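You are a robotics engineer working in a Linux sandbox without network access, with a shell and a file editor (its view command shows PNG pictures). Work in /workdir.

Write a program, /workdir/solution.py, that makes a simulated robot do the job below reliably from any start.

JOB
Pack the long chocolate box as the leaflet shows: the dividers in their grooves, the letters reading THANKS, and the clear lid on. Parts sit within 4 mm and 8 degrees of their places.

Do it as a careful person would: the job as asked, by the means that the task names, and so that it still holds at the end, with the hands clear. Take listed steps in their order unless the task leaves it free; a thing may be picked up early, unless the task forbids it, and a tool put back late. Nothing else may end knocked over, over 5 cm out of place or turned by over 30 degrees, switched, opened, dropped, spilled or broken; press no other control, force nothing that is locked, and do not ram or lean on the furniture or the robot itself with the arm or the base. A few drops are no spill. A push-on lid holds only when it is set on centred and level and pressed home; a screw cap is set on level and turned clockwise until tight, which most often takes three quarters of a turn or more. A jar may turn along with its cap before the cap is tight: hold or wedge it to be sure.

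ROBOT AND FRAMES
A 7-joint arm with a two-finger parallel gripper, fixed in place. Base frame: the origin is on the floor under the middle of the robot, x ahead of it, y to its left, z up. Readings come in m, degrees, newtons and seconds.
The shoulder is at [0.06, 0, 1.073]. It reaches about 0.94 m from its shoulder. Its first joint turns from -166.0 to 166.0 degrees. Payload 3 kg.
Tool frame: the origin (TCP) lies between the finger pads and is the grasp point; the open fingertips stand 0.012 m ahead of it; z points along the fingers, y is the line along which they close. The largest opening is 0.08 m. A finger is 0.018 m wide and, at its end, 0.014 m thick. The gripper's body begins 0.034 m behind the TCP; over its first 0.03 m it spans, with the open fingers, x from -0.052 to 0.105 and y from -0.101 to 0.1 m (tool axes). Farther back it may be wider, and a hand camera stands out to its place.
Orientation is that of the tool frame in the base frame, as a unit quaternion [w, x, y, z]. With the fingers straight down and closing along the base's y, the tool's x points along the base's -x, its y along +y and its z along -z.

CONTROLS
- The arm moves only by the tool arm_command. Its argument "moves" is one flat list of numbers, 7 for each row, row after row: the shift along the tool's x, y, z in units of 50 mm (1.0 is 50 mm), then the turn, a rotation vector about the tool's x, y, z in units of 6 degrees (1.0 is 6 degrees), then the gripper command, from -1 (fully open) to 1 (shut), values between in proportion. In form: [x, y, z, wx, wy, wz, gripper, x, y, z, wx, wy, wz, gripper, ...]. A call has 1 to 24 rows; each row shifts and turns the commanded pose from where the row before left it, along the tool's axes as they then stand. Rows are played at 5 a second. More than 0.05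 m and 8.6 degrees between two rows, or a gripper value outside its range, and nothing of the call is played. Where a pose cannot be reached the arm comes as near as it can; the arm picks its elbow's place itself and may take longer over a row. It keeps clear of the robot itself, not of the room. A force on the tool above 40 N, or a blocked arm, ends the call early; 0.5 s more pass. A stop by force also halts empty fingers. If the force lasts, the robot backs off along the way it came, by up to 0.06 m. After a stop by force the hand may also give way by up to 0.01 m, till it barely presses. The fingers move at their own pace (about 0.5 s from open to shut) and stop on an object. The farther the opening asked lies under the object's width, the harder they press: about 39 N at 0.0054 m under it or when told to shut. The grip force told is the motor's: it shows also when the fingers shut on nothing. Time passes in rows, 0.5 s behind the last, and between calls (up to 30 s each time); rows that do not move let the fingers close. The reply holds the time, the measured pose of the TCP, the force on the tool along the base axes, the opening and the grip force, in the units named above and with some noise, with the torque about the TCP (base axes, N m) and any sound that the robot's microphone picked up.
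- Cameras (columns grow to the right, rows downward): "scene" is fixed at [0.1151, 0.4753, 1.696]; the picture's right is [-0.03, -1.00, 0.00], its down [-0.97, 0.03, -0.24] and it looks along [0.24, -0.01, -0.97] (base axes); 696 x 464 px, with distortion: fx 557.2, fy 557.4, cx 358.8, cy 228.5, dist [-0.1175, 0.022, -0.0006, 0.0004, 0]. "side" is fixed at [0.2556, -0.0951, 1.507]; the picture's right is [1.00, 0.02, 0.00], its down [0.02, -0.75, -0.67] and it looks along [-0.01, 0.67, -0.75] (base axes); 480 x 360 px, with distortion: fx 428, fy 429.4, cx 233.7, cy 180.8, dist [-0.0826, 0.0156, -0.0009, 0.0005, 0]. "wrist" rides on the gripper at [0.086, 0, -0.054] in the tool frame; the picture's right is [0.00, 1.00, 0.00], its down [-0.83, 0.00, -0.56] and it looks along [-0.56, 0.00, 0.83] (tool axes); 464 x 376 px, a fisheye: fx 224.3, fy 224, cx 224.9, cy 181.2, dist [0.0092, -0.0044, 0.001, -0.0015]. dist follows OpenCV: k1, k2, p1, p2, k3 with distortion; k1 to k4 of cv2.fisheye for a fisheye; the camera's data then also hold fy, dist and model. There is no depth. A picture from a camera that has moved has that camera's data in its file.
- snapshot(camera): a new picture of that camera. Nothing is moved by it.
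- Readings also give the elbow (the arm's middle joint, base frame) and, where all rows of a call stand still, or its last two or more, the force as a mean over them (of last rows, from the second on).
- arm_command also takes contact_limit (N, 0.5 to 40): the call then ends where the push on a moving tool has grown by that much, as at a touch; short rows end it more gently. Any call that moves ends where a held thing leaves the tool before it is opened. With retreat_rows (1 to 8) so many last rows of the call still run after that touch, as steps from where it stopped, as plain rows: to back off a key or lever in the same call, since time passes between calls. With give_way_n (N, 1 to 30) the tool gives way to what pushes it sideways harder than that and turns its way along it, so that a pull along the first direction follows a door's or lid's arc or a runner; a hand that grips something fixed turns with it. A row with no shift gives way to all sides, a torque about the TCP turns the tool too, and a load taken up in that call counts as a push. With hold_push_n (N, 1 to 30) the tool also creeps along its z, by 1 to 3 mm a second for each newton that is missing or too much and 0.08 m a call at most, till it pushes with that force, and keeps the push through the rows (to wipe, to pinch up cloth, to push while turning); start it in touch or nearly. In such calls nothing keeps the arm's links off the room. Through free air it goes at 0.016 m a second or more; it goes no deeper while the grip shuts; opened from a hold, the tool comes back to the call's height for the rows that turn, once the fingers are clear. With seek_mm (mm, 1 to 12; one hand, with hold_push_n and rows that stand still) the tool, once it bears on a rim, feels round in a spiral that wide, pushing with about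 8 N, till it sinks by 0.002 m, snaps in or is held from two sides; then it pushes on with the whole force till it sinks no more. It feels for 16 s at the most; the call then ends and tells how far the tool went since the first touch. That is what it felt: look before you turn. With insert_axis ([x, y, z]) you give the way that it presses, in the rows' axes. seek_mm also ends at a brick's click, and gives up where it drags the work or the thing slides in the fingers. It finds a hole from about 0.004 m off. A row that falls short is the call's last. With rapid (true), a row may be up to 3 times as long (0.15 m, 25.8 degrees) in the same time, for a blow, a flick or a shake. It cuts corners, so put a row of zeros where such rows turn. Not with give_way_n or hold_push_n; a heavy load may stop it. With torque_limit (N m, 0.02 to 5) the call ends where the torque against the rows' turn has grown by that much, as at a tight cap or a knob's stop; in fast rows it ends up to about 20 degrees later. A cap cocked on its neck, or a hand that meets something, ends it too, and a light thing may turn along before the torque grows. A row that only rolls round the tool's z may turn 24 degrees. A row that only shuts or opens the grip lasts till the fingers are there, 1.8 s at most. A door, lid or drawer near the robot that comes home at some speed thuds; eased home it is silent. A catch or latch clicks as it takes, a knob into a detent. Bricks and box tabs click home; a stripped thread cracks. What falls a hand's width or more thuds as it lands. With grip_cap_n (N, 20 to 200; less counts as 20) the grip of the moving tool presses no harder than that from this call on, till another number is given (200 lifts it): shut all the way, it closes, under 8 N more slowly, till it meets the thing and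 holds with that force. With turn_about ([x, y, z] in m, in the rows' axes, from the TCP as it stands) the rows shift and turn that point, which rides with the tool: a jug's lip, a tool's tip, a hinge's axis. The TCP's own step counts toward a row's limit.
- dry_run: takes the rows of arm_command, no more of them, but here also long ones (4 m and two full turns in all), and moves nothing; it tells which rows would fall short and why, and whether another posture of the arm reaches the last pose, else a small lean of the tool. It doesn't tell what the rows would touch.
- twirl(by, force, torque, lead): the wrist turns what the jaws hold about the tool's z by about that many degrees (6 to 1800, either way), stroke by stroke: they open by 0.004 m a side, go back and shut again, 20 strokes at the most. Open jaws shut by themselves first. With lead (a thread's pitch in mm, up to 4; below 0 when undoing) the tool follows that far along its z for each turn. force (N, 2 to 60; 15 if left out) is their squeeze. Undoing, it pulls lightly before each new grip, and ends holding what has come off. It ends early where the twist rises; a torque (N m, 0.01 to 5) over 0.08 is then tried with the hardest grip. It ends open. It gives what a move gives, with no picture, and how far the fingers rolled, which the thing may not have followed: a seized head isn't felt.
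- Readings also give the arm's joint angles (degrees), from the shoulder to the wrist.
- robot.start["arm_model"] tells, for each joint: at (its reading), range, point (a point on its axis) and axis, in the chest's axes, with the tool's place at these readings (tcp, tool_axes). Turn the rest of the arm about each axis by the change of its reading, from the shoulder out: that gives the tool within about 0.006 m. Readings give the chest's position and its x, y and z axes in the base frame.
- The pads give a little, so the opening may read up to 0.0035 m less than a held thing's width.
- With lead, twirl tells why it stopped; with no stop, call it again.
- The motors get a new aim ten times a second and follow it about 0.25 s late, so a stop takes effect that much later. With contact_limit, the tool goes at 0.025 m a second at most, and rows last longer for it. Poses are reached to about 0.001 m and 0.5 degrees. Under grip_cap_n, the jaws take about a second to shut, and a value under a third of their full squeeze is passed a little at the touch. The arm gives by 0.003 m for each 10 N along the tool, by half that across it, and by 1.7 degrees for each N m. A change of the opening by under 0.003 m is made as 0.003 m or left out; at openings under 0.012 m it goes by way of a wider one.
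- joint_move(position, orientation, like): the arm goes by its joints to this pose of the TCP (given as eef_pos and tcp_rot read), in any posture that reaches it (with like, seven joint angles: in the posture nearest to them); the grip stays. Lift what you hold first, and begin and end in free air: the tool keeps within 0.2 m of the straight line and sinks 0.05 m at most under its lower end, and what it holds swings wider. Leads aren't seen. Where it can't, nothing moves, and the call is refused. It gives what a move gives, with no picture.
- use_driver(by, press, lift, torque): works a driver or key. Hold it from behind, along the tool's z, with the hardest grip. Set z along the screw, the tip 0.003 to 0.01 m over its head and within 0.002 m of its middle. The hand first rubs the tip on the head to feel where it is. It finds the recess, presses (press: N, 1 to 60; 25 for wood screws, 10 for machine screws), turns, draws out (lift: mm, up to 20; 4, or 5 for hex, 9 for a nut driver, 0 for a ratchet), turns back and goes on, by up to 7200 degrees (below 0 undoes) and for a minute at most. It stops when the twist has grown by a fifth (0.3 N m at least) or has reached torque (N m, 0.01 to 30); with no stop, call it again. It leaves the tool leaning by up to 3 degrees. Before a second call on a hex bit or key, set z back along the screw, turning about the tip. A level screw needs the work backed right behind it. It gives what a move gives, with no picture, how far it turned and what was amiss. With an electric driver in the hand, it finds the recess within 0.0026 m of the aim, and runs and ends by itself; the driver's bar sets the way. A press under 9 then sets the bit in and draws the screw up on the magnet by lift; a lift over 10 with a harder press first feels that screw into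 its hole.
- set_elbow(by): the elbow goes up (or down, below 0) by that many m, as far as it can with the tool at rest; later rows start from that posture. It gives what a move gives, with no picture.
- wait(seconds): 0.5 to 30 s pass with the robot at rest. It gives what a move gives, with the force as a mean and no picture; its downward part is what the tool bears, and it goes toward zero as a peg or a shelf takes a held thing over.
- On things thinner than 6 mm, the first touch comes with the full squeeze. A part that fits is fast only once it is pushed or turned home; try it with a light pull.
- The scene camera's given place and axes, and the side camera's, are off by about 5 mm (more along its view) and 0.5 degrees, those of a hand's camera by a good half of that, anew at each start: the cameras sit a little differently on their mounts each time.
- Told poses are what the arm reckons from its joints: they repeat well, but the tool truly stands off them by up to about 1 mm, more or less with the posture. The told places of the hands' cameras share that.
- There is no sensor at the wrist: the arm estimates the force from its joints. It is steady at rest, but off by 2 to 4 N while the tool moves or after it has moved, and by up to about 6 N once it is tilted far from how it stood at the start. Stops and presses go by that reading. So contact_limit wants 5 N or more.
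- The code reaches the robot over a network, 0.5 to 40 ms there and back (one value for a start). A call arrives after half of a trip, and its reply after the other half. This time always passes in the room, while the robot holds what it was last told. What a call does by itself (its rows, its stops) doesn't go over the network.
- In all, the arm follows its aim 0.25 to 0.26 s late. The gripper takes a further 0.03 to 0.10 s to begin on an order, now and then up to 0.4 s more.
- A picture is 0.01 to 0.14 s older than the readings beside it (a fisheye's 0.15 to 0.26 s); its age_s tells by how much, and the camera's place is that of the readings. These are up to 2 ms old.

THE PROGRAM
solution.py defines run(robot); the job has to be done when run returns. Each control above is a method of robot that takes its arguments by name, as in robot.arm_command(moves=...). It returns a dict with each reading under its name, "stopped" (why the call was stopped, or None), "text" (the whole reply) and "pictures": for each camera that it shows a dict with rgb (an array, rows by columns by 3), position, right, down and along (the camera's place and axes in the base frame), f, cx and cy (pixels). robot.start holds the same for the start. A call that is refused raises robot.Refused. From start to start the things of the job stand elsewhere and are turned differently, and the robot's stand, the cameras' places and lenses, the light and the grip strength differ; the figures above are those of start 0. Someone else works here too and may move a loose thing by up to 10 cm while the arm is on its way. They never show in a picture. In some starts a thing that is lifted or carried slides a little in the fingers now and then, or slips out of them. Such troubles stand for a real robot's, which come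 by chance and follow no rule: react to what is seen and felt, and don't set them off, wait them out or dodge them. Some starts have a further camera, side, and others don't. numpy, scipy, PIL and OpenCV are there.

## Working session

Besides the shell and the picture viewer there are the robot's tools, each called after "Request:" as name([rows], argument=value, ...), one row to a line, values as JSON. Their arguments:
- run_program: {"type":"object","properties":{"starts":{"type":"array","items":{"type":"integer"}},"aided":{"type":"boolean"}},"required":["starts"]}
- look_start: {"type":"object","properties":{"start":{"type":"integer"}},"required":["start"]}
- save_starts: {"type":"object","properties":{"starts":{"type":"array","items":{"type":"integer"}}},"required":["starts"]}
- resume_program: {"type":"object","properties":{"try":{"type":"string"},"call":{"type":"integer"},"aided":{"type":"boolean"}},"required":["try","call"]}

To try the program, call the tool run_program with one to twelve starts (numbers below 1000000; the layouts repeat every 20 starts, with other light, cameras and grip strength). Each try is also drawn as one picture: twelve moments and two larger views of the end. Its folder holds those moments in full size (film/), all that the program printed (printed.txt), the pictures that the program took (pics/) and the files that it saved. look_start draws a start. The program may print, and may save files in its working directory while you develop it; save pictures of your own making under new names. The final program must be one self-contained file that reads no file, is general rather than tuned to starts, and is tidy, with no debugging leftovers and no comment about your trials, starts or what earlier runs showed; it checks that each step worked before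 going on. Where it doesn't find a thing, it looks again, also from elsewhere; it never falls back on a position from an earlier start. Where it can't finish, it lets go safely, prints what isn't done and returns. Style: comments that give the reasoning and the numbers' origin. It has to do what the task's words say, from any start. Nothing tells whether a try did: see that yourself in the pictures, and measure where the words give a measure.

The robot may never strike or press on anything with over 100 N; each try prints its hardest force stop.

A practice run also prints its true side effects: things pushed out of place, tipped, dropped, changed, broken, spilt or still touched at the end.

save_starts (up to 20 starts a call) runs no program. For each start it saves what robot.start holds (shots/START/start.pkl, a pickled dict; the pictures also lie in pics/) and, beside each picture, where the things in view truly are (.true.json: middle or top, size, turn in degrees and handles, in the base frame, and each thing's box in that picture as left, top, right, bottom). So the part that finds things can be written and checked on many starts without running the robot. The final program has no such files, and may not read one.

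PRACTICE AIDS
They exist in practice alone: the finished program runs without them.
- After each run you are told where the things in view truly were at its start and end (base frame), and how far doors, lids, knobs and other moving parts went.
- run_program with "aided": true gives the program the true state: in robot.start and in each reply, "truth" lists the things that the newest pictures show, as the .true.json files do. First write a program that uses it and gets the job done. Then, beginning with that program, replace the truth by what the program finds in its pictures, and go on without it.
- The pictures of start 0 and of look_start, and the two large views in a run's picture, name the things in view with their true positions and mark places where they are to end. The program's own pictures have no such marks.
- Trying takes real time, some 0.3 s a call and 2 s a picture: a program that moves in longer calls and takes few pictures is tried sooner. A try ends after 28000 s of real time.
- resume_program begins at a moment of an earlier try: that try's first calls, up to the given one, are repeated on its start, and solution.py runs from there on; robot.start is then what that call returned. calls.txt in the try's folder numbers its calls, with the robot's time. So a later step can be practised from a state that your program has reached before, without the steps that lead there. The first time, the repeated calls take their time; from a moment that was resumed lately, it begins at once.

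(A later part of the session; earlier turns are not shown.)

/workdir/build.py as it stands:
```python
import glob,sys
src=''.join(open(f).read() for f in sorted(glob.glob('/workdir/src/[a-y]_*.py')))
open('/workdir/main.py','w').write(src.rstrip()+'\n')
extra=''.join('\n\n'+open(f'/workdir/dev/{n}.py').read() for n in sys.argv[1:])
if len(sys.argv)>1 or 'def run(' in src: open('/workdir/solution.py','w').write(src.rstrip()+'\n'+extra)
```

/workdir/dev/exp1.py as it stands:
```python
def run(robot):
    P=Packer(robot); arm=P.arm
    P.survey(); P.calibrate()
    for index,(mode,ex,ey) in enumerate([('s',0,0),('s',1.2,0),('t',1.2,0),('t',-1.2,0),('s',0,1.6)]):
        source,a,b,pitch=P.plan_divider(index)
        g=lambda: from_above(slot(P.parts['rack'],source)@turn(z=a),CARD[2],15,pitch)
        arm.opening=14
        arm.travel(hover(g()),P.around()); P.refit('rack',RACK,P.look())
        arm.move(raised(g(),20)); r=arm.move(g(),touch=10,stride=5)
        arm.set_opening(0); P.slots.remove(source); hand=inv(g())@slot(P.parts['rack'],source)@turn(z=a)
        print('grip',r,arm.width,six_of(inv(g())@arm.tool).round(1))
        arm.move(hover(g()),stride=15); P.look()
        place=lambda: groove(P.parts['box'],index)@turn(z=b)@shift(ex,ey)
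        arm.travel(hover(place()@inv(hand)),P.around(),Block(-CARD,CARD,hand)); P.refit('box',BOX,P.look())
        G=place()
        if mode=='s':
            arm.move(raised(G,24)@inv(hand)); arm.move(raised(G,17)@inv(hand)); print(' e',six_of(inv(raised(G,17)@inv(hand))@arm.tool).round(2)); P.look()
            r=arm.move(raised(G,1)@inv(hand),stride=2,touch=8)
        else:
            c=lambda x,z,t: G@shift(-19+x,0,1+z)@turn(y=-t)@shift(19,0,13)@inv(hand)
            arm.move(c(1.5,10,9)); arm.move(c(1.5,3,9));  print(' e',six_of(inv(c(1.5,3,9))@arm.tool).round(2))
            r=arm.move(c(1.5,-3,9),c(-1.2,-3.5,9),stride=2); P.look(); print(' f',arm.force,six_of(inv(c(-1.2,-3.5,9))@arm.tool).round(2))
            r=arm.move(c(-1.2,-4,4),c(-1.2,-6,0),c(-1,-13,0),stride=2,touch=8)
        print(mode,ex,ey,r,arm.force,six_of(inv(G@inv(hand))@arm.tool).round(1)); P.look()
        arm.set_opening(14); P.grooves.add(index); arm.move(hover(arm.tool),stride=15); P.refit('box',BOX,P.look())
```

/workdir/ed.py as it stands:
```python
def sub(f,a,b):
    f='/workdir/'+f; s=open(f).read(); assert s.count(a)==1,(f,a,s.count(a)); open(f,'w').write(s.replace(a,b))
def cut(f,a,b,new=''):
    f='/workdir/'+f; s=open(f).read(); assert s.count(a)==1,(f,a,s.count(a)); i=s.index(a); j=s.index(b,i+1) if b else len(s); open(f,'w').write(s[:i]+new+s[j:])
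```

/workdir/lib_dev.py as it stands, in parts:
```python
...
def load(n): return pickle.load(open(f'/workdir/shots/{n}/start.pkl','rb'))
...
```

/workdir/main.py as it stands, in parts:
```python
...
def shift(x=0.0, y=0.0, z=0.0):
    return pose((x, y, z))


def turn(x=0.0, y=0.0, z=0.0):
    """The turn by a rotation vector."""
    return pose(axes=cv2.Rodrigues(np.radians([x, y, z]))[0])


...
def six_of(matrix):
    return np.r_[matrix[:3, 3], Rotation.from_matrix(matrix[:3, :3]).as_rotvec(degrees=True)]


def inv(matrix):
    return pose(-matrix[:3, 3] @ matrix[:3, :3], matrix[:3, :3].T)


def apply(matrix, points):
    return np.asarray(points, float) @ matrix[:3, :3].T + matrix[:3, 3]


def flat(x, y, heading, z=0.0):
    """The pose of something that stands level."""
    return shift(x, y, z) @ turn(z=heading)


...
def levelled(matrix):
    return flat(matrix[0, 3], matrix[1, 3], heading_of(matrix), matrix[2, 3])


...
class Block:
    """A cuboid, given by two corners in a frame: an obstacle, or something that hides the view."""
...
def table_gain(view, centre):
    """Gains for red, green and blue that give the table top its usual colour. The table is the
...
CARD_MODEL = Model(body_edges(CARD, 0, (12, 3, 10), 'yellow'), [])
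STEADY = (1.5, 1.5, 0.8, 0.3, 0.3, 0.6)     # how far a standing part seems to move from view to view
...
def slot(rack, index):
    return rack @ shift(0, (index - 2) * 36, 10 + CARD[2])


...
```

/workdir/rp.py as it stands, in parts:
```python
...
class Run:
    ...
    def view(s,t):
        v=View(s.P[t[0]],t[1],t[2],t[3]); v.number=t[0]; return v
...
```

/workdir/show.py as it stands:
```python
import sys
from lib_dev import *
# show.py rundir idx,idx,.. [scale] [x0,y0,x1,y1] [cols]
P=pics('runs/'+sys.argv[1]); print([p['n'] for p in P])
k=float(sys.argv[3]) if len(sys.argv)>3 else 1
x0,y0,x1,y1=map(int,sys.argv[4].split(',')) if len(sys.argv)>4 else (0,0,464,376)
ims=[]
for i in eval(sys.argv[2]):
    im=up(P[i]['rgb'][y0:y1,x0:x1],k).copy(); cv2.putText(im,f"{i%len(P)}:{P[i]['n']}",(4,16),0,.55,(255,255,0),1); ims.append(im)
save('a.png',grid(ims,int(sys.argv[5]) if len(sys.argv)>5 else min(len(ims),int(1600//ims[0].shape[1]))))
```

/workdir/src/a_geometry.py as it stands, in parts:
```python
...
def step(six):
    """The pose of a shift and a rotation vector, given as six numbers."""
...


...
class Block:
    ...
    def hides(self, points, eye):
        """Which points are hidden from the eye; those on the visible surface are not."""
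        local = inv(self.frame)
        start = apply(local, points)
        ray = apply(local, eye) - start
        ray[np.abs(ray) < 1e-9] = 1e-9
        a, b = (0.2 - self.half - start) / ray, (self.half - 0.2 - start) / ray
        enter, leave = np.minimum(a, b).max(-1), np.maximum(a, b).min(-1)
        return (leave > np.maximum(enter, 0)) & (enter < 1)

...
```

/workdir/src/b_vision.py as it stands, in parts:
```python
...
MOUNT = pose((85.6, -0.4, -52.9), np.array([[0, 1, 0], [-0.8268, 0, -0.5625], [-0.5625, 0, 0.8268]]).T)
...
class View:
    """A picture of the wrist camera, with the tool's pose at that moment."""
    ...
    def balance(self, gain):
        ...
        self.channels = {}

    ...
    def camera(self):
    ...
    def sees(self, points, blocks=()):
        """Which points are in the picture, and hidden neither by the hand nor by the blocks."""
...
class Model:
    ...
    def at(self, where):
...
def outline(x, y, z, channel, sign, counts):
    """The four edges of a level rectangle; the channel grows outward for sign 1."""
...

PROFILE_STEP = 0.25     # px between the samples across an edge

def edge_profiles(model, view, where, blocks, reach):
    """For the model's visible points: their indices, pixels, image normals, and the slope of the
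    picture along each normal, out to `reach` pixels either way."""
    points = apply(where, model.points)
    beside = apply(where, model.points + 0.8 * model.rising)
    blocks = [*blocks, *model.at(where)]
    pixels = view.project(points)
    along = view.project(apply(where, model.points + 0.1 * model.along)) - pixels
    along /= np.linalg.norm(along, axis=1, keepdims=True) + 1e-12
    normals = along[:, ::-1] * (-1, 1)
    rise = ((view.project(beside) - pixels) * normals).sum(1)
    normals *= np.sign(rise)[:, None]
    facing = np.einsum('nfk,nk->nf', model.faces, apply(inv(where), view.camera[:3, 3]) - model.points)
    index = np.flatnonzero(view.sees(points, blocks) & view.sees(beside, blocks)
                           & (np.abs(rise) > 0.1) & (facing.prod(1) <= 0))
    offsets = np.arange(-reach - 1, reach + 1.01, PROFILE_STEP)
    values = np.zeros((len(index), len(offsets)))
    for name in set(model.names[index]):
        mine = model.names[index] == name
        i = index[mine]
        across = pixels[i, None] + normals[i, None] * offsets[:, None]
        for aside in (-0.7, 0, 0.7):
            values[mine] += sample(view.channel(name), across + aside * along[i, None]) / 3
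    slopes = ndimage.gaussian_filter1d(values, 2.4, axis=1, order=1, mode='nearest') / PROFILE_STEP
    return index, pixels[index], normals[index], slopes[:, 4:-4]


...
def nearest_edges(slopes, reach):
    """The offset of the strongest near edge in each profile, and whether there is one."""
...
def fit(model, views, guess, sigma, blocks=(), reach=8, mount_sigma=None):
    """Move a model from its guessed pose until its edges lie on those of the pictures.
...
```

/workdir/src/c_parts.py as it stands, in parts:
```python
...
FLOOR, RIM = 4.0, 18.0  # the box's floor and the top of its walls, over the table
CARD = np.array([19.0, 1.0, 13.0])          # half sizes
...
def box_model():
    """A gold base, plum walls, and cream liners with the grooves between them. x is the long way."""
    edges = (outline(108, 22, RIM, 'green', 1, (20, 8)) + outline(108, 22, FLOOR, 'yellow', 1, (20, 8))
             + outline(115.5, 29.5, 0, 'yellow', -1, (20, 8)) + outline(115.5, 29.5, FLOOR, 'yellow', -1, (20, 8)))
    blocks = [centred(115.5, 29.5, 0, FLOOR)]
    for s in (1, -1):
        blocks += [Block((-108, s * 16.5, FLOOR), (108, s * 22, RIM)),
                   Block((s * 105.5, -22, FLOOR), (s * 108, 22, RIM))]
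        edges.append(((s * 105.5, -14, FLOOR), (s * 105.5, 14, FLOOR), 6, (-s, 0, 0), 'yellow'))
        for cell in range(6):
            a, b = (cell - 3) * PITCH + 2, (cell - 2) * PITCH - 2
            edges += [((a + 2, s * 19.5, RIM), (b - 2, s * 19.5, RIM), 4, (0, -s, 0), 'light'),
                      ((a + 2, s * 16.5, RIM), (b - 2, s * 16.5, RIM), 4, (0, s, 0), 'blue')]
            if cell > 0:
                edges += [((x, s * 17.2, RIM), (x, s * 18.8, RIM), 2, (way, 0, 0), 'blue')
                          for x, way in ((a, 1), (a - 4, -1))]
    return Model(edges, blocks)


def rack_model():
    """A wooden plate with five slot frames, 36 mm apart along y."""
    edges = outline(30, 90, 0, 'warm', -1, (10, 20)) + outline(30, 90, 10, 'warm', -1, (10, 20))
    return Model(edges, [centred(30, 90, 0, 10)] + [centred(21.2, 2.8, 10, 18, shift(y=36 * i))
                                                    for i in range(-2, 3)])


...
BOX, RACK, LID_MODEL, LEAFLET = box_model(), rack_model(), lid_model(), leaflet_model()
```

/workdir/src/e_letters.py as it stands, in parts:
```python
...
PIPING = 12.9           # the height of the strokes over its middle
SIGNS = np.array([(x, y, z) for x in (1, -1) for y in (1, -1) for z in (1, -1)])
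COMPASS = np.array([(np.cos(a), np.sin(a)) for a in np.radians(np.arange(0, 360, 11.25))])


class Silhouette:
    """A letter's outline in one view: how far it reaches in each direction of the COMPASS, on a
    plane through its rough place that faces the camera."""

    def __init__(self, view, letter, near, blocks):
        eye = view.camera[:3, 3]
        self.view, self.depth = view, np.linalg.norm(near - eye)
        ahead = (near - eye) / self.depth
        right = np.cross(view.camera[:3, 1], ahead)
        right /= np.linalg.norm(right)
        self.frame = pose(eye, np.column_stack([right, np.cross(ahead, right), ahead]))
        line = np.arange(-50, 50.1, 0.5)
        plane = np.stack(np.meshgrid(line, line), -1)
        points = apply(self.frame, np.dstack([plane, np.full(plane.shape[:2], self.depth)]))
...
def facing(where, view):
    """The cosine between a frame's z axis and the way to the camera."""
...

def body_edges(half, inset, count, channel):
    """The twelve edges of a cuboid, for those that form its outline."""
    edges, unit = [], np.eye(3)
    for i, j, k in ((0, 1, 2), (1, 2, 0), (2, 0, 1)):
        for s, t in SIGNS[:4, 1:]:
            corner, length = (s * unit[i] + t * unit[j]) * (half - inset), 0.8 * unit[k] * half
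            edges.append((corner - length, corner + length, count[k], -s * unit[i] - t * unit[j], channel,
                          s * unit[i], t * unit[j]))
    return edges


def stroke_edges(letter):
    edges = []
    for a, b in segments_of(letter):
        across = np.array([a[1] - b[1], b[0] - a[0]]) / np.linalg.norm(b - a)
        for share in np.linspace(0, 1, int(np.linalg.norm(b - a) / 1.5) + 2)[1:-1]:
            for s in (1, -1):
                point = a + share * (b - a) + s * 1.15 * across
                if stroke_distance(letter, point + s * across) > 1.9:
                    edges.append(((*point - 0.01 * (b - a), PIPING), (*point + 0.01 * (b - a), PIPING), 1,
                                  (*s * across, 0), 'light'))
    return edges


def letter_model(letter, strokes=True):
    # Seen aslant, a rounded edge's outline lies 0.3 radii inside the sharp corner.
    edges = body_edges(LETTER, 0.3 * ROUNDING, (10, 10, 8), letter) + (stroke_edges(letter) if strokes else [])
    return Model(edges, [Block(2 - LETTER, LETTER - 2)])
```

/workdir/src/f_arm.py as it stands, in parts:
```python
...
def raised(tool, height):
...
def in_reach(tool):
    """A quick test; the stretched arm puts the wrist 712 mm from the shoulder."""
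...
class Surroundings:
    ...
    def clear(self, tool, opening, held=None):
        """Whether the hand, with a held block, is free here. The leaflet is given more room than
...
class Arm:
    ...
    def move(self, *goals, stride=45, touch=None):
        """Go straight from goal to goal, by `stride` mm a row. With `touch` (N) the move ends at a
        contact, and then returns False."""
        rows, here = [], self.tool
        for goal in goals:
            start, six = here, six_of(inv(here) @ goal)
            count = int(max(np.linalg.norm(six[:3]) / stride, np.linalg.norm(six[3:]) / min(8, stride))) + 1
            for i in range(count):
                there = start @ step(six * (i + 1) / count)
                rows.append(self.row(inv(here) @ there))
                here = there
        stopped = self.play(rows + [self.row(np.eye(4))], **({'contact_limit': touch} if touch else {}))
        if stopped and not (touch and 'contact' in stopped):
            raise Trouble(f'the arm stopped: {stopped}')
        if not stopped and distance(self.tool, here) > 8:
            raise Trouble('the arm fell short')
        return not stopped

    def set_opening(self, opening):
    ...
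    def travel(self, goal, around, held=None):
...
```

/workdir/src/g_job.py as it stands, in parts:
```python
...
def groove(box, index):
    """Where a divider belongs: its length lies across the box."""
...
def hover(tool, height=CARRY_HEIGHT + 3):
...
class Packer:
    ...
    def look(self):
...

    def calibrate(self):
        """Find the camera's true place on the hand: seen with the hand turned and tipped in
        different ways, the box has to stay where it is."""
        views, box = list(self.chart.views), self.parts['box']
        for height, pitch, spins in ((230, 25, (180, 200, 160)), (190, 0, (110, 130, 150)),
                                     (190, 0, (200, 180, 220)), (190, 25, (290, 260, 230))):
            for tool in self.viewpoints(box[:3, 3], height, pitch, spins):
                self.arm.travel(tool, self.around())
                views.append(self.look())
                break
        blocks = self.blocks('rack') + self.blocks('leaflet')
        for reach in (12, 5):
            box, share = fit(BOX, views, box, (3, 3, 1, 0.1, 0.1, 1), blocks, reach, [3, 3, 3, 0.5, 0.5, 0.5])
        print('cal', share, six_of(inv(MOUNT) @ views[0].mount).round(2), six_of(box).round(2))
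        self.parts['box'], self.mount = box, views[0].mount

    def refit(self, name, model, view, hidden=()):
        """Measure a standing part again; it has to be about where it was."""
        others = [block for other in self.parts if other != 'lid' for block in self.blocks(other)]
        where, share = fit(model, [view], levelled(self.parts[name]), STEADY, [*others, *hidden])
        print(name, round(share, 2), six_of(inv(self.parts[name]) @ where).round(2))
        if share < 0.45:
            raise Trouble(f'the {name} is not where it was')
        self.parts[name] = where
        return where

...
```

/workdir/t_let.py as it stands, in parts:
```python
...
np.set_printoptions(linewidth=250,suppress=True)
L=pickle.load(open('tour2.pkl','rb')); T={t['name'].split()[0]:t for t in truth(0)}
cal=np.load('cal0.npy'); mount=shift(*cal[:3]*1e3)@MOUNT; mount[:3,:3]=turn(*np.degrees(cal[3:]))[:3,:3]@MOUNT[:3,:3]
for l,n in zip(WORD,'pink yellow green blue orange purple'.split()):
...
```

View /workdir/v/a.png

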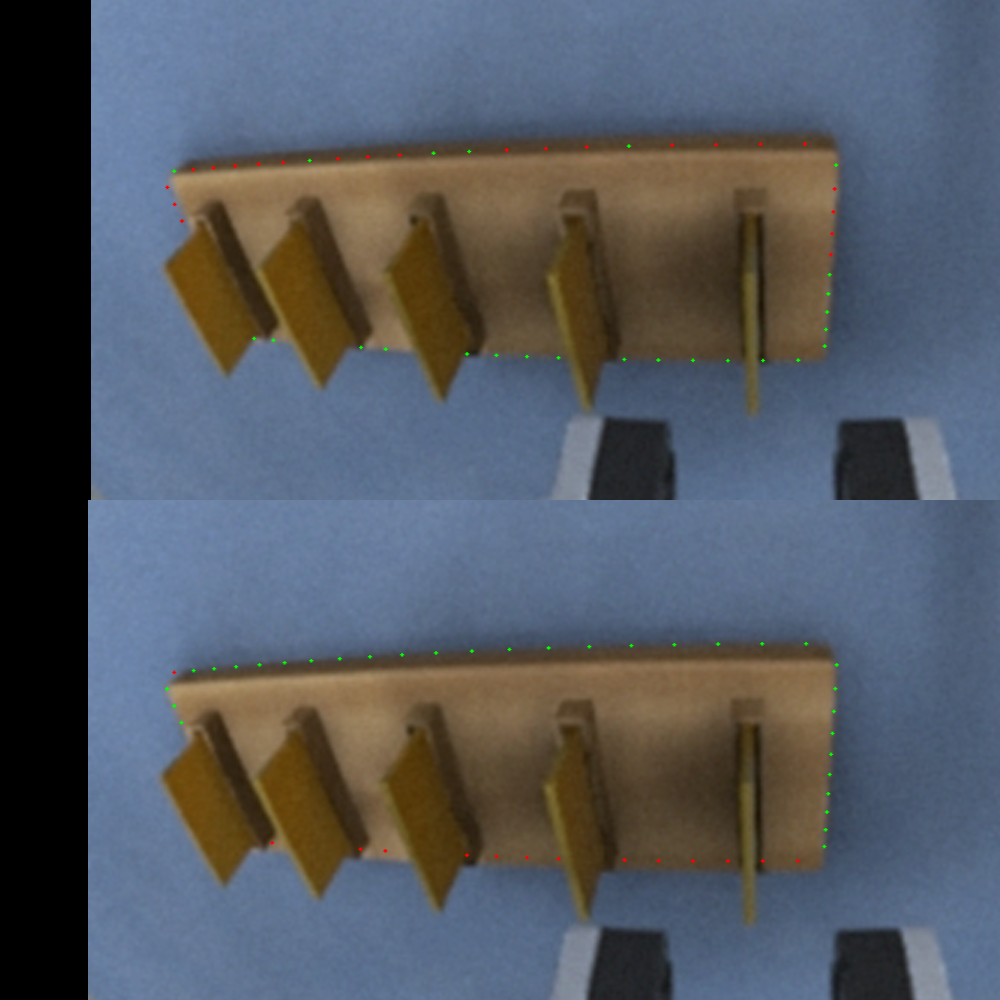

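```bash
cd /workdir; python - <<'E'
from ed import *
f='src/b_vision.py'
sub(f,'''    index = np.flatnonzero(view.sees(points, blocks) & view.sees(beside, blocks)
                           & (np.abs(rise) > 0.1) & (facing.prod(1) <= 0))
''','''    shows = np.where(model.faces.any((1, 2)), facing.prod(1) < 0, view.sees(beside, blocks))
    index = np.flatnonzero(shows & view.sees(points, blocks) & (np.abs(rise) > 0.1))
''')
cut('src/e_letters.py','def body_edges','def stroke_edges')
sub('src/e_letters.py',"SIGNS = np.array([(x, y, z) for x in (1, -1) for y in (1, -1) for z in (1, -1)])\n","")
sub(f,'PROFILE_STEP = 0.25 ','''SIGNS = np.array([(x, y, z) for x in (1, -1) for y in (1, -1) for z in (1, -1)])


def body_edges(half, inset, counts, channel, middle=(0, 0, 0)):
    """The twelve edges of a cuboid, each used where it forms the outline. Seen aslant, a rounded
    edge's outline lies inside the sharp corner: by `inset`."""
    edges, unit = [], np.eye(3)
    for i, j, k in ((0, 1, 2), (1, 2, 0), (2, 0, 1)):
        for s, t in SIGNS[:4, 1:]:
            corner = (s * unit[i] + t * unit[j]) * np.subtract(half, inset) + middle
            length = 0.85 * unit[k] * half
            edges.append((corner - length, corner + length, counts[k], -s * unit[i] - t * unit[j], channel,
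                          s * unit[i], t * unit[j]))
    return edges


PROFILE_STEP = 0.25 ''')
sub('src/e_letters.py',"    # Seen aslant, a rounded edge's outline lies 0.3 radii inside the sharp corner.\n","")
f='src/c_parts.py'
sub(f,"""+ outline(115.5, 29.5, 0, 'yellow', -1, (20, 8)) + outline(115.5, 29.5, FLOOR, 'yellow', -1, (20, 8)))""","""+ body_edges((115.5, 29.5, 2), 0.2, (24, 10, 0), 'yellow', (0, 0, 2)))""")
sub(f,"""outline(30, 90, 0, 'warm', -1, (10, 20)) + outline(30, 90, 10, 'warm', -1, (10, 20))""","""body_edges((30, 90, 5), 0.3, (14, 24, 0), 'warm', (0, 0, 5))""")
E
python build.py; cat > t.py <<'E'
from rp import *
L=pickle.load(open('tour2.pkl','rb'))
cal=np.load('cal0.npy'); mount=shift(*cal[:3]*1e3)@MOUNT; mount[:3,:3]=turn(*np.degrees(cal[3:]))[:3,:3]@MOUNT[:3,:3]
def mk(tag,o=80):
    vs=[View(p,o,mount,1) for p in L[tag]]
    for v in vs: v.balance(table_gain(v,v.tool[:2,3]))
    return vs
def groups(m,v,W,bl,key):
    i,px,nr,sl=edge_profiles(m,v,W,bl,2); off,f=nearest_edges(sl,2); g={}
    for k,o,ok in zip(i,off,f):
        d=np.linalg.norm(v.camera[:3,3]-apply(W,m.points[k]))/224
        if ok: g.setdefault(key(m,k),[]).append(o*d)
    return g
key=lambda m,k: (m.names[k][0]+('%g'%abs(m.points[k][1]) if abs(m.along[k][0])>.9 else 'x%g'%(abs(m.points[k][0]) if abs(m.points[k][0])>100 or m is RACK else 0))+'z%g'%m.points[k][2])
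vs=mk('box'); W,s=fit(BOX,vs,flat(325.6,518.8,-64.5),(2,2,.5,.1,.1,1),mount_sigma=[2,2,2,.5,.5,.5]); print(s,six_of(W).round(2),six_of(inv(MOUNT)@vs[0].mount).round(2)); mount=vs[0].mount
G={}
for v in vs:
    W2,s=fit(BOX,[v],W,STEADY); print(apply(inv(W),v.camera[:3,3]).round(),six_of(inv(W)@W2).round(2),round(s,2))
    for k,a in groups(BOX,v,W2,[],key).items(): G.setdefault(k,[]).append(np.median(a))
for k,a in sorted(G.items()): print(k,np.round(a,1))
vs=mk('rack')+mk('div',24)[:2]; W=flat(257.2,707.8,-55); cards=[Block(-CARD,CARD,slot(W,i)) for i in range(5)]
W,s=fit(RACK,vs,W,(2,2,.5,.1,.1,1),cards); print(s,six_of(W).round(2)); G={}
for v in vs:
    W2,s=fit(RACK,[v],W,STEADY,cards); print(apply(inv(W),v.camera[:3,3]).round(),six_of(inv(W)@W2).round(2),round(s,2))
    for k,a in groups(RACK,v,W2,cards,key).items(): G.setdefault(k,[]).append(np.median(a))
    print('      ',[six_of(inv(slot(W2,i))@fit(CARD_MODEL,[v],slot(W2,i),(1,1,0,0,0,0),RACK.at(W2)+cards,3)[0])[:2].round(1).tolist() for i in range(5)])
for k,a in sorted(G.items()): print(k,np.round(a,1))
E
python t.py
```

```text
0.8965863453815262 [325.61 518.97   0.73  -0.     0.01 -64.41] [ 0.74  4.34 -0.55 -0.51 -0.03 -0.57]
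[-41.  -7. 154.] [-0.25  0.08  0.52  0.08  0.04  0.01] 0.95
[-37. -37. 134.] [-0.02 -0.07  0.16 -0.08  0.   -0.02] 0.81
[  1. -22. 174.] [0.07 0.02 0.02 0.03 0.2  0.06] 0.99
[  1. -83. 104.] [ 0.2   0.16 -0.08  0.08  0.14  0.16] 0.92
[  0. -58. 130.] [-0.22  0.08 -0.29 -0.03  0.14  0.05] 0.89
[ 37. -37. 135.] [-0.01 -0.14 -0.21 -0.12  0.17  0.08] 0.78
[ 43.  -0. 155.] [-0.22  0.11  0.25 -0.   -0.06 -0.05] 0.98
[ 17.  28. 155.] [-0.02 -0.17 -0.05 -0.4  -0.11 -0.02] 0.91
[ 60. -58. 154.] [ 0.39  0.23 -0.19  0.19  0.1   0.12] 0.89
b16.5z18 [-0.3 -0.2 -0.2 -0.1 -0.2 -0.2 -0.3 -0.2 -0.2]
bx0z18 [ 0.   0.   0.  -0.   0.1  0.   0.1  0.1 -0. ]
g22z18 [0.2 0.5 0.3 0.1 0.2 0.4 0.3 0.5 0.3]
gx108z18 [-1.5 -0.  -0.2 -0.1 -0.1 -0.1 -0.5  0.  -0.1]
l19.5z18 [-0.  -0.1 -0.1 -0.1 -0.2 -0.1 -0.1 -0.  -0.1]
y22z4 [0.2 0.5 0.4 0.2 0.4 0.1 0.4]
y29.3z0.2 [-0.   0.3  0.1]
y29.3z3.8 [-0.1  1.1 -0.1  1.3  0.1 -0.2]
yx105.5z4 [ 0.   0.2  0.1 -0.2 -0.  -0.  -0.2  0.1 -0.1]
yx115.3z3.8 [0.1 0.2 0.4 0.5 0.1 0.3]
0.0 [257.2 707.8   0.    0.    0.  -55. ]
[  0. -63. 155.] [0. 0. 0. 0. 0. 0.] 0.0
       [[0.4, 0.1], [0.4, 0.5], [0.7, -0.2], [0.7, 0.8], [0.8, 0.6]]
[  1. -83. 115.] [0. 0. 0. 0. 0. 0.] 0.0
       [[0.2, -0.1], [0.3, -0.5], [0.8, -0.6], [1.1, -0.1], [0.8, -1.0]]
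[-44. -44. 115.] [0. 0. 0. 0. 0. 0.] 0.0
       [[0.4, -0.2], [0.5, -0.1], [0.6, -0.3], [0.8, 0.1], [1.0, 0.3]]
[-82.   0. 115.] [0. 0. 0. 0. 0. 0.] 0.0
       [[1.2, -0.9], [0.7, -0.5], [0.7, -0.4], [0.5, -0.3], [0.8, -0.1]]
[-32.  -0. 115.] [0. 0. 0. 0. 0. 0.] 0.0
       [[0.4, -0.5], [-0.0, -0.4], [0.3, -0.4], [0.4, -0.4], [0.4, -0.4]]
[-31.   1. 155.] [0. 0. 0. 0. 0. 0.] 0.0
       [[0.2, -0.2], [0.2, -0.2], [0.5, -0.0], [0.5, 0.1], [0.9, -0.0]]
[-82. -72. 125.] [0. 0. 0. 0. 0. 0.] 0.0
       [[0.6, 0.1], [0.7, 0.2], [0.8, 0.3], [1.0, 1.0], [1.1, 1.1]]
[-82. -72.  88.] [0. 0. 0. 0. 0. 0.] 0.0
       [[1.0, -0.4], [0.6, -0.1], [1.3, 0.5], [1.6, 1.1], [1.4, 1.1]]
```

```bash
cd /workdir; python - <<'E'
from ed import *
sub('src/a_geometry.py','(0.2 - self.half - start) / ray, (self.half - 0.2 - start) / ray','(0.4 - self.half - start) / ray, (self.half - 0.4 - start) / ray')
E
python build.py; python t.py | tail -n +21;  cat > t2.py <<'E'
from rp import *
r=Run('009'); mount=MOUNT@step([1.59,1.22,-.06,-.18,.36,.05])
v=View(r.P[8],23,mount,1); v.balance(table_gain(v,v.tool[:2,3]))
W=flat(463,322,-92); cards=[Block(-CARD,CARD,slot(W,i)) for i in range(5)]
for g in (W,W@shift(3,0,0),W@shift(-3,0,0),W@shift(0,0,-3)):
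    W2,s=fit(RACK,[v],g,STEADY,cards); print(six_of(inv(W)@W2).round(2),s)
E
python t2.py
```

```text
0.919831223628692 [257.51 707.05  -0.24   0.15   0.23 -55.25]
[ -1. -63. 156.] [-0.07  0.5   0.33 -0.08 -0.01  0.  ] 0.98
       [[-0.1, -0.3], [-0.4, 0.1], [-0.2, -0.6], [-0.3, 0.4], [-0.4, 0.1]]
[ -0. -83. 115.] [-0.09 -0.07 -0.82  0.01  0.02 -0.04] 1.0
       [[-0.2, 0.3], [-0.2, 0.4], [-0.3, 0.7], [-0.3, 1.5], [-0.5, -0.1]]
[-45. -44. 115.] [ 0.5  -0.22 -0.67  0.14  0.12  0.11] 1.0
       [[-0.1, -0.1], [-0.1, 0.4], [-0.2, 0.7], [-0.2, 1.3], [-0.1, 1.8]]
[-83.   0. 115.] [ 0.29 -0.1  -0.19  0.01  0.21 -0.02] 1.0
       [[0.6, -1.0], [0.0, -0.4], [0.0, -0.0], [-0.2, 0.2], [-0.3, 0.5]]
[-33.   0. 115.] [-0.44 -0.16 -0.09  0.05 -0.23  0.07] 1.0
       [[0.2, -0.5], [0.3, -0.2], [0.1, -0.1], [-0.0, 0.1], [-0.1, 0.2]]
[-33.   1. 155.] [-0.08 -0.08 -0.33 -0.02 -0.17  0.  ] 1.0
       [[0.1, -0.3], [-0.0, -0.1], [-0.1, 0.3], [-0.2, 0.5], [-0.0, 0.5]]
[-84. -72. 125.] [ 0.16 -0.    0.22  0.15  0.23 -0.01] 0.98
       [[0.1, 0.4], [-0.1, 0.5], [-0.4, 0.6], [-0.2, 1.3], [-0.6, 1.2]]
[-83. -72.  88.] [ 0.3  -0.15  0.42  0.08  0.08  0.01] 0.95
       [[0.1, 0.1], [-0.2, 0.2], [-0.3, 0.7], [-0.3, 1.1], [-0.6, 1.0]]
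w89.7z9.7 [ 0.  -0.  -0.  -0.   0.1  0.1 -0.  -0. ]
wx29.7z0.3 [-0.   0.  -0.  -0.1  0.  -0. ]
wx29.7z9.7 [-0.   0.   0.   0.1 -0.1 -0.1  0.1  0.1]
[-2.36 -1.03 -1.13  0.21 -0.47 -0.24] 0.9830508474576272
[-2.31 -1.02 -1.06  0.19 -0.5  -0.23] 0.9830508474576272
[-2.42 -1.04 -1.21  0.24 -0.44 -0.25] 0.9830508474576272
[-2.73 -1.1  -1.73  0.26 -0.25 -0.28] 0.9830508474576272
```

```bash
cd /workdir; python - <<'E'
from ed import *
sub('src/f_arm.py',"'contact' in stopped","'as much as was asked' in stopped")
sub('src/g_job.py',"    def calibrate(self):",'''    def look_over(self, tool, held=None):
        """Look at a place with the hand turned as it is to work there. Where there is room, the
        hand stands back, so that the camera looks steeply down and a held part hides nothing."""
        around = self.around()
        for back in (50, 25, 0):
            at = levelled(hover(tool))
            at = at @ shift(-back) @ inv(at) @ hover(tool)
            if back == 0 or in_reach(at) and around.clear(at, self.arm.opening, held):
                self.arm.travel(at, around, held)
                return self.look()

    def calibrate(self):''')
sub('dev/exp1.py',"""arm.travel(hover(g()),P.around()); P.refit('rack',RACK,P.look())
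""","""P.refit('rack',RACK,P.look_over(g()));  arm.move(hover(g())); P.refit('rack',RACK,P.look())
""")
sub('dev/exp1.py',"""arm.travel(hover(place()@inv(hand)),P.around(),Block(-CARD,CARD,hand)); P.refit""","""P.refit('box',BOX,P.look_over(place()@inv(hand),Block(-CARD,CARD,hand))); arm.move(hover(place()@inv(hand))); P.refit""")
sub('dev/exp1.py',"""        arm.set_opening(14); P.gr""","""        if not r:
            arm.move(raised(arm.tool,10)); G=groove(P.parts['box'],index)@turn(z=b); c=lambda x,z,t: G@shift(-19+x,0,1+z)@turn(y=-t)@shift(19,0,13)@inv(hand)
            arm.move(c(1.5,10,9)); arm.move(c(1.5,3,9)); arm.move(c(1.5,-3,9),c(-1.2,-3.5,9),stride=2); print('retry',arm.move(c(-1.2,-4,4),c(-1.2,-6,0),c(-1,-13,0),stride=2,touch=8))
        arm.set_opening(14); P.gr""")
sub('src/g_job.py',"six_of(inv(self.parts[name]) @ where).round(2))","six_of(inv(self.parts[name]) @ where).round(2), where[:3,3].round(1))")
E
python build.py exp1 log
```

```text
(no output)
```

Request:
run_program(starts=[4])

```text
start 4: the program ran to its end; ended at 151 s after 155 calls; force stops 0; side effects: none; picture: runs/010_start4/film.png
truly, at the start (base frame, m): long chocolate box middle [0.419, 0.15, 0.729], turned -42.0 degrees; card divider middle [0.391, 0.324, 0.743], turned -92.0 degrees; card divider middle [0.427, 0.323, 0.743], turned -92.0 degrees; card divider middle [0.463, 0.322, 0.743], turned -92.0 degrees; card divider middle [0.499, 0.32, 0.743], turned -92.0 degrees; card divider middle [0.535, 0.319, 0.743], turned -92.0 degrees; pink letter chocolate middle [0.522, -0.034, 0.732], turned -86.0 degrees; yellow letter chocolate middle [0.396, -0.227, 0.737], turned 162.0 degrees; green letter chocolate middle [0.33, -0.177, 0.732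], turned -90.0 degrees; blue letter chocolate middle [0.595, -0.068, 0.732], turned 64.0 degrees; orange letter chocolate middle [0.409, 0.013, 0.732], turned 148.0 degrees; purple letter chocolate middle [0.446, -0.111, 0.74], turned -152.0 degrees; clear chocolate box lid middle [0.589, 0.09, 0.736], turned -90.0 degrees; divider rack middle [0.463, 0.322, 0.729], turned -92.0 degrees
truly, at the end (base frame, m): long chocolate box middle [0.42, 0.151, 0.729], turned -42.0 degrees; card divider middle [0.474, 0.103, 0.737], turned -131.0 degrees; card divider middle [0.447, 0.127, 0.737], turned -132.0 degrees; card divider middle [0.421, 0.152, 0.743], turned -132.0 degrees; card divider middle [0.394, 0.174, 0.737], turned -131.0 degrees; card divider middle [0.367, 0.197, 0.743], turned -132.0 degrees; pink letter chocolate middle [0.522, -0.034, 0.732], turned -86.0 degrees; yellow letter chocolate middle [0.396, -0.227, 0.737], turned 162.0 degrees; green letter chocolate middle [0.33, -0.177, 0.732], turned -90.0 degrees; blue letter chocolate middle [0.595, -0.068, 0.732], turned 64.0 degrees; orange letter chocolate middle [0.409, 0.013, 0.732], turned 148.0 degrees; purple letter chocolate middle [0.446, -0.111, 0.74], turned -152.0 degrees; clear chocolate box lid middle [0.589, 0.09, 0.736], turned -90.0 degrees; divider rack middle [0.462, 0.32, 0.729], turned -91.0 degrees; setting board middle [0.465, -0.145, 0.724], turned -90.0 degrees; chocolate leaflet middle [0.745, 0.056, 0.853], turned -92.0 degrees
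truly, parts that move: top small-parts cabinet drawer slides from 0 (shut) to 315 (open) mm: 0 at the start, 0 to 0 on the way, 0 at the end
 0.51  0.32  0.35 -0.1   0.03  0.28] [462.9 322.9  -0.4]
grip True 1.6 [ 0.   0.3  0.2 -0.1 -0.1  0.3]
box 0.82 [-0.13 -0.06  0.1   0.5  -0.12  0.18] [419.4 149.8   1.2]
box 0.88 [-0.2  -0.4  -0.63 -0.47  0.05 -0.12] [419.8 150.    0.5]
 e [ 0.16 -1.12 -0.35 -0.1   0.19 -0.11]
s 0 0 True [0.3 1.2 1.7] [ 0.1  0.2 -1.8  0.2 -0.4 -0.1]
box 0.9 [-0.21  0.45  0.41 -0.12 -0.02  0.15] [419.6 149.5   1. ]
rack 1.0 [-0.55  0.01  0.2   0.11  0.01  0.07] [462.9 322.3  -0.2]
rack 0.98 [ 0.92  0.47 -0.53 -0.13  0.48 -0.02] [462.4 323.3  -0.8]
grip True 1.6 [ 0.1  0.  -0.2 -0.   0.  -0.3]
box 0.84 [ 0.21  0.24  0.07  0.46 -0.01  0.16] [419.3 149.5   1. ]
box 0.88 [ 0.3  -0.39 -0.04 -0.32 -0.07 -0.06] [419.3 150.    1. ]
 e [-0.26  0.01 -0.08 -0.    0.17 -0.11]
s 1.2 0 False [-0.7  1.3  2.8] [ -0.8   0.6 -12.4   0.1   0.2  -0.3]
retry True
box 0.9 [ 0.07 -0.21 -0.3   0.02  0.07  0.18] [419.4 150.2   0.7]
rack 1.0 [-1.24  0.05  0.77  0.17 -0.63 -0.01] [462.3 322.    0. ]
rack 0.74 [ 0.68  0.31 -0.57  0.08  0.37  0.08] [462.1 322.7  -0.5]
grip True 1.6 [-0.8  0.2 -0.2 -0.  -0.1 -0.1]
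box 0.73 [ 0.12 -0.18 -0.27  0.62 -0.03  0.12] [419.4 150.4   0.4]
box 0.9 [-0.03  0.21  0.35 -0.56 -0.01 -0.07] [419.3 150.2   0.8]
 e [ 0.1   0.26  0.98 -0.03 -0.08  0.2 ]
 f [0.6 1.  0.2] [-0.29 -0.41 -0.7   0.02 -0.19  0.09]
t 1.2 0 False [-1.2  1.1  2.4] [ -2.8   0.5 -11.8   0.1   1.8   0.1]
retry False
box 0.92 [ 0.13 -0.42 -0.3  -0.06 -0.08  0.19] [419.5 150.6   0.5]
rack 1.0 [-0.71  0.14  1.02 -0.19 -0.32  0.04] [461.9 322.    0.5]
rack 0.92 [ 0.64  0.42 -0.42  0.17  0.6   0.07] [461.5 322.7   0.1]
grip True 1.6 [-0.2 -0.1 -0.2 -0.2  0.2 -0.3]
box 0.84 [-0.03  0.88 -0.18  0.21  0.23 -0.05] [419.  150.    0.3]
box 0.86 [-0.12 -0.9   0.46 -0.1  -0.2  -0.04] [419.6 150.6   0.7]
 e [ 0.44  0.29  0.07 -0.14 -0.32 -0.07]
 f [0.5 0.5 0. ] [-0.35 -0.13 -0.15  0.03  0.13  0.05]
t -1.2 0 True [0.7 1.  1.4] [-1.2  0.1 -0.4  0.   0.   0.2]
box 0.85 [-0.3  -1.4  -0.05 -0.21  0.03 -0.33] [420.8 151.4   0.7]
rack 1.0 [-0.77 -0.22  0.67 -0.12 -0.52  0.05] [461.7 321.9   0.7]
rack 0.99 [ 0.41 -0.06 -0.6   0.48  0.58  0.21] [461.8 322.3   0.1]
grip True 1.6 [ 0.3  0.   0.4 -0.2  0.2 -0.2]
box 0.77 [ 0.15 -0.16 -0.35  0.41  0.09  0.09] [420.8 151.6   0.4]
box 0.86 [ 0.12 -0.17  0.   -0.17 -0.04  0.04] [420.8 151.8   0.4]
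 e [-0.2  -0.68  0.19 -0.    0.17 -0.4 ]
s 0 1.6 False [0.6 0.1 2.1] [ -0.6  -0.7 -11.7  -0.    0.2   0.1]
retry False
box 0.85 [-0.2   0.21  0.2  -0.21  0.01 -0.08] [420.8 151.5   0.6]
```

```bash
cd /workdir; head -3 runs/010_start4/printed.txt; ls runs/010_start4; python show.py 010_start4 '[13,14,15,21,22,23,29,30,31,37,38,39,45,46,47]' 2 110,110,350,300 3; sed -n 72,100p runs/010_start4/trace.txt | cut -c1-200
```

```text
cal 0.8353562005277045 [ 1.43  1.26 -0.55 -0.19  0.41  0.05] [419.22 149.89   1.07   0.01  -0.29 138.35]
rack 0.87 [ 4.98 -1.8   0.74  0.08 -0.04 -0.1 ] [463.2 322.3  -0.8]
rack 0.97 [ 0.51  0.32  0.35 -0.1   0.03  0.28] [462.9 322.9  -0.4]
calls.txt
film
film.png
fits.pkl
pics
printed.txt
solution.py
trace.txt
[0, 5, 9, 12, 16, 20, 23, 27, 30, 33, 39, 42, 44, 48, 50, 54, 57, 59, 65, 69, 71, 74, 76, 86, 90, 92, 98, 101, 103, 108, 110, 120, 123, 126, 132, 135, 137, 142, 144, 147, 151, 153, 159, 162, 164, 167, 170, 179]
72 pic22 arm_command play rows=2 t=72.9 p=[0.4467, 0.1272, 0.7491] f=[-1.0, 0.2, 2.0] w=0.0145   
73 pic22 arm_command play rows=5 t=74.5 p=[0.4463, 0.1279, 0.7951] f=[-0.7, 1.2, 0.2] w=0.0145   
74 pic23 snapshot look rows=0 t=None p=None f=None w=None   
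75 pic23 dry_run travel/accepts rows=4 t=None p=None f=None w=None   
76 pic23 arm_command travel/move/play rows=9 t=77.0 p=[0.4641, 0.3737, 0.794] f=[-0.6, 1.7, 0.2] w=0.0145   
77 pic24 snapshot _lk/look rows=0 t=None p=None f=None w=None   
78 pic24 arm_command play rows=3 t=78.2 p=[0.4623, 0.322, 0.795] f=[-0.2, 2.1, 0.2] w=0.0145   
79 pic25 snapshot look rows=0 t=None p=None f=None w=None   
80 pic25 arm_command play rows=2 t=79.2 p=[0.4626, 0.3218, 0.7723] f=[0.2, 2.7, -0.2] w=0.0145   
81 pic25 arm_command play rows=5 t=80.8 p=[0.462, 0.3236, 0.7527] f=[0.7, 0.4, 1.6] w=0.0145   
82 pic25 arm_command play rows=2 t=82.6 p=[0.462, 0.3236, 0.7527] f=[0.8, 0.3, 1.3] w=0.0016   
83 pic25 arm_command play rows=4 t=83.9 p=[0.4619, 0.3227, 0.7946] f=[0.2, 0.5, 0.0] w=0.0016   
84 pic26 snapshot look rows=0 t=None p=None f=None w=None   
85 pic26 dry_run travel/accepts rows=3 t=None p=None f=None w=None   
86 pic26 arm_command travel/move/play rows=7 t=86.0 p=[0.4512, 0.1871, 0.7954] f=[0.0, 2.6, 0.1] w=0.0016   
87 pic27 snapshot _lk/look rows=0 t=None p=None f=None w=None   
88 pic27 arm_command play rows=3 t=87.2 p=[0.4185, 0.1494, 0.7946] f=[0.9, 1.0, 0.1] w=0.0016   
89 pic28 snapshot look rows=0 t=None p=None f=None w=None   
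90 pic28 arm_command play rows=3 t=88.5 p=[0.4209, 0.1508, 0.7753] f=[0.7, 1.3, 0.9] w=0.0016   
91 pic28 arm_command play rows=2 t=89.4 p=[0.4198, 0.1509, 0.7665] f=[0.4, 1.0, 1.3] w=0.0016   
92 pic28 arm_command play rows=6 t=91.1 p=[0.4225, 0.153, 0.7616] f=[0.6, 1.0, 0.2] w=0.0016   
93 pic29 snapshot look rows=0 t=None p=None f=None w=None   
94 pic29 arm_command play rows=11 t=93.0 p=[0.4201, 0.1516, 0.7596] f=[-1.2, 1.1, 2.4] w=0.0016 stopped in row 6: the force on the tool changed by as much as was asked; the commanded pose now lies on 
95 pic30 snapshot look rows=0 t=None p=None f=None w=None   
96 pic30 arm_command play rows=2 t=94.0 p=[0.42, 0.1512, 0.7688] f=[0.4, 0.7, -0.4] w=0.0016   
97 pic30 arm_command play rows=2 t=94.9 p=[0.4215, 0.1514, 0.7747] f=[-1.1, 0.7, -0.5] w=0.0016   
98 pic30 arm_command play rows=2 t=95.8 p=[0.4208, 0.1519, 0.7671] f=[0.9, 0.5, 0.4] w=0.0016   
99 pic30 arm_command play rows=6 t=97.6 p=[0.4231, 0.1545, 0.7615] f=[-0.1, 0.3, 0.5] w=0.0016   
100 pic30 arm_command play rows=11 t=99.4 p=[0.4208, 0.1516, 0.7593] f=[-1.6, 0.3, 1.8] w=0.0016 stopped in row 6: the force on the tool changed by as much as was asked; the commanded pose now lies on
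```

View /workdir/v/a.png

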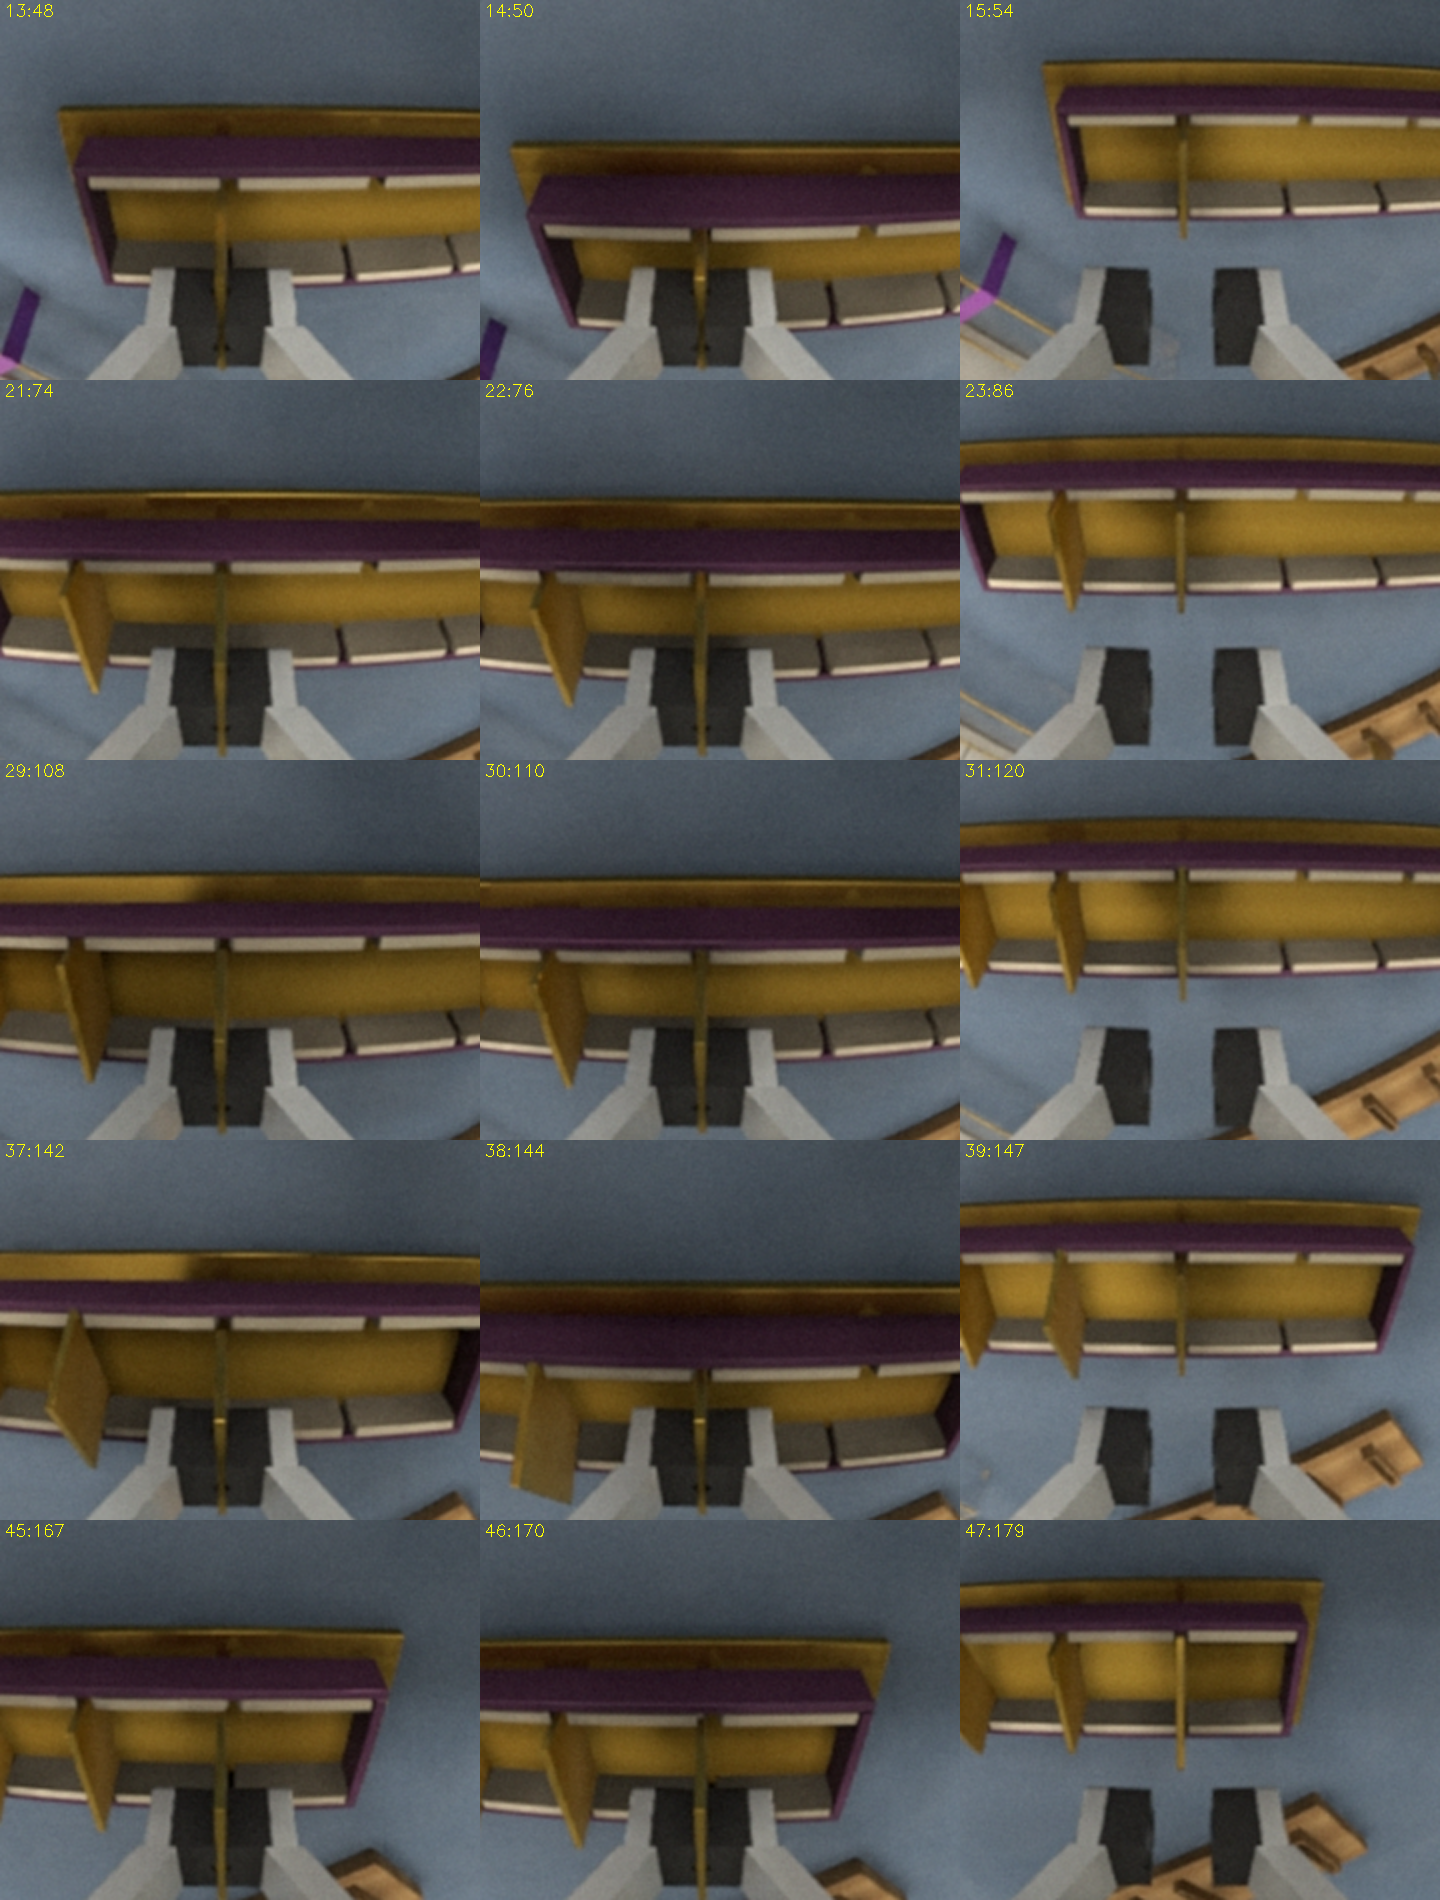

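```bash
cd /workdir; python show.py 010_start4 '[11,19,27,35,43,10,18,26,34,42]' 5 195,195,255,305 5; cp v/a.png v/b.png;  python show.py 010_start4 '[8,11,27,43]' 1.6 0,0,464,376 2
```

```text
[0, 5, 9, 12, 16, 20, 23, 27, 30, 33, 39, 42, 44, 48, 50, 54, 57, 59, 65, 69, 71, 74, 76, 86, 90, 92, 98, 101, 103, 108, 110, 120, 123, 126, 132, 135, 137, 142, 144, 147, 151, 153, 159, 162, 164, 167, 170, 179]
[0, 5, 9, 12, 16, 20, 23, 27, 30, 33, 39, 42, 44, 48, 50, 54, 57, 59, 65, 69, 71, 74, 76, 86, 90, 92, 98, 101, 103, 108, 110, 120, 123, 126, 132, 135, 137, 142, 144, 147, 151, 153, 159, 162, 164, 167, 170, 179]
```

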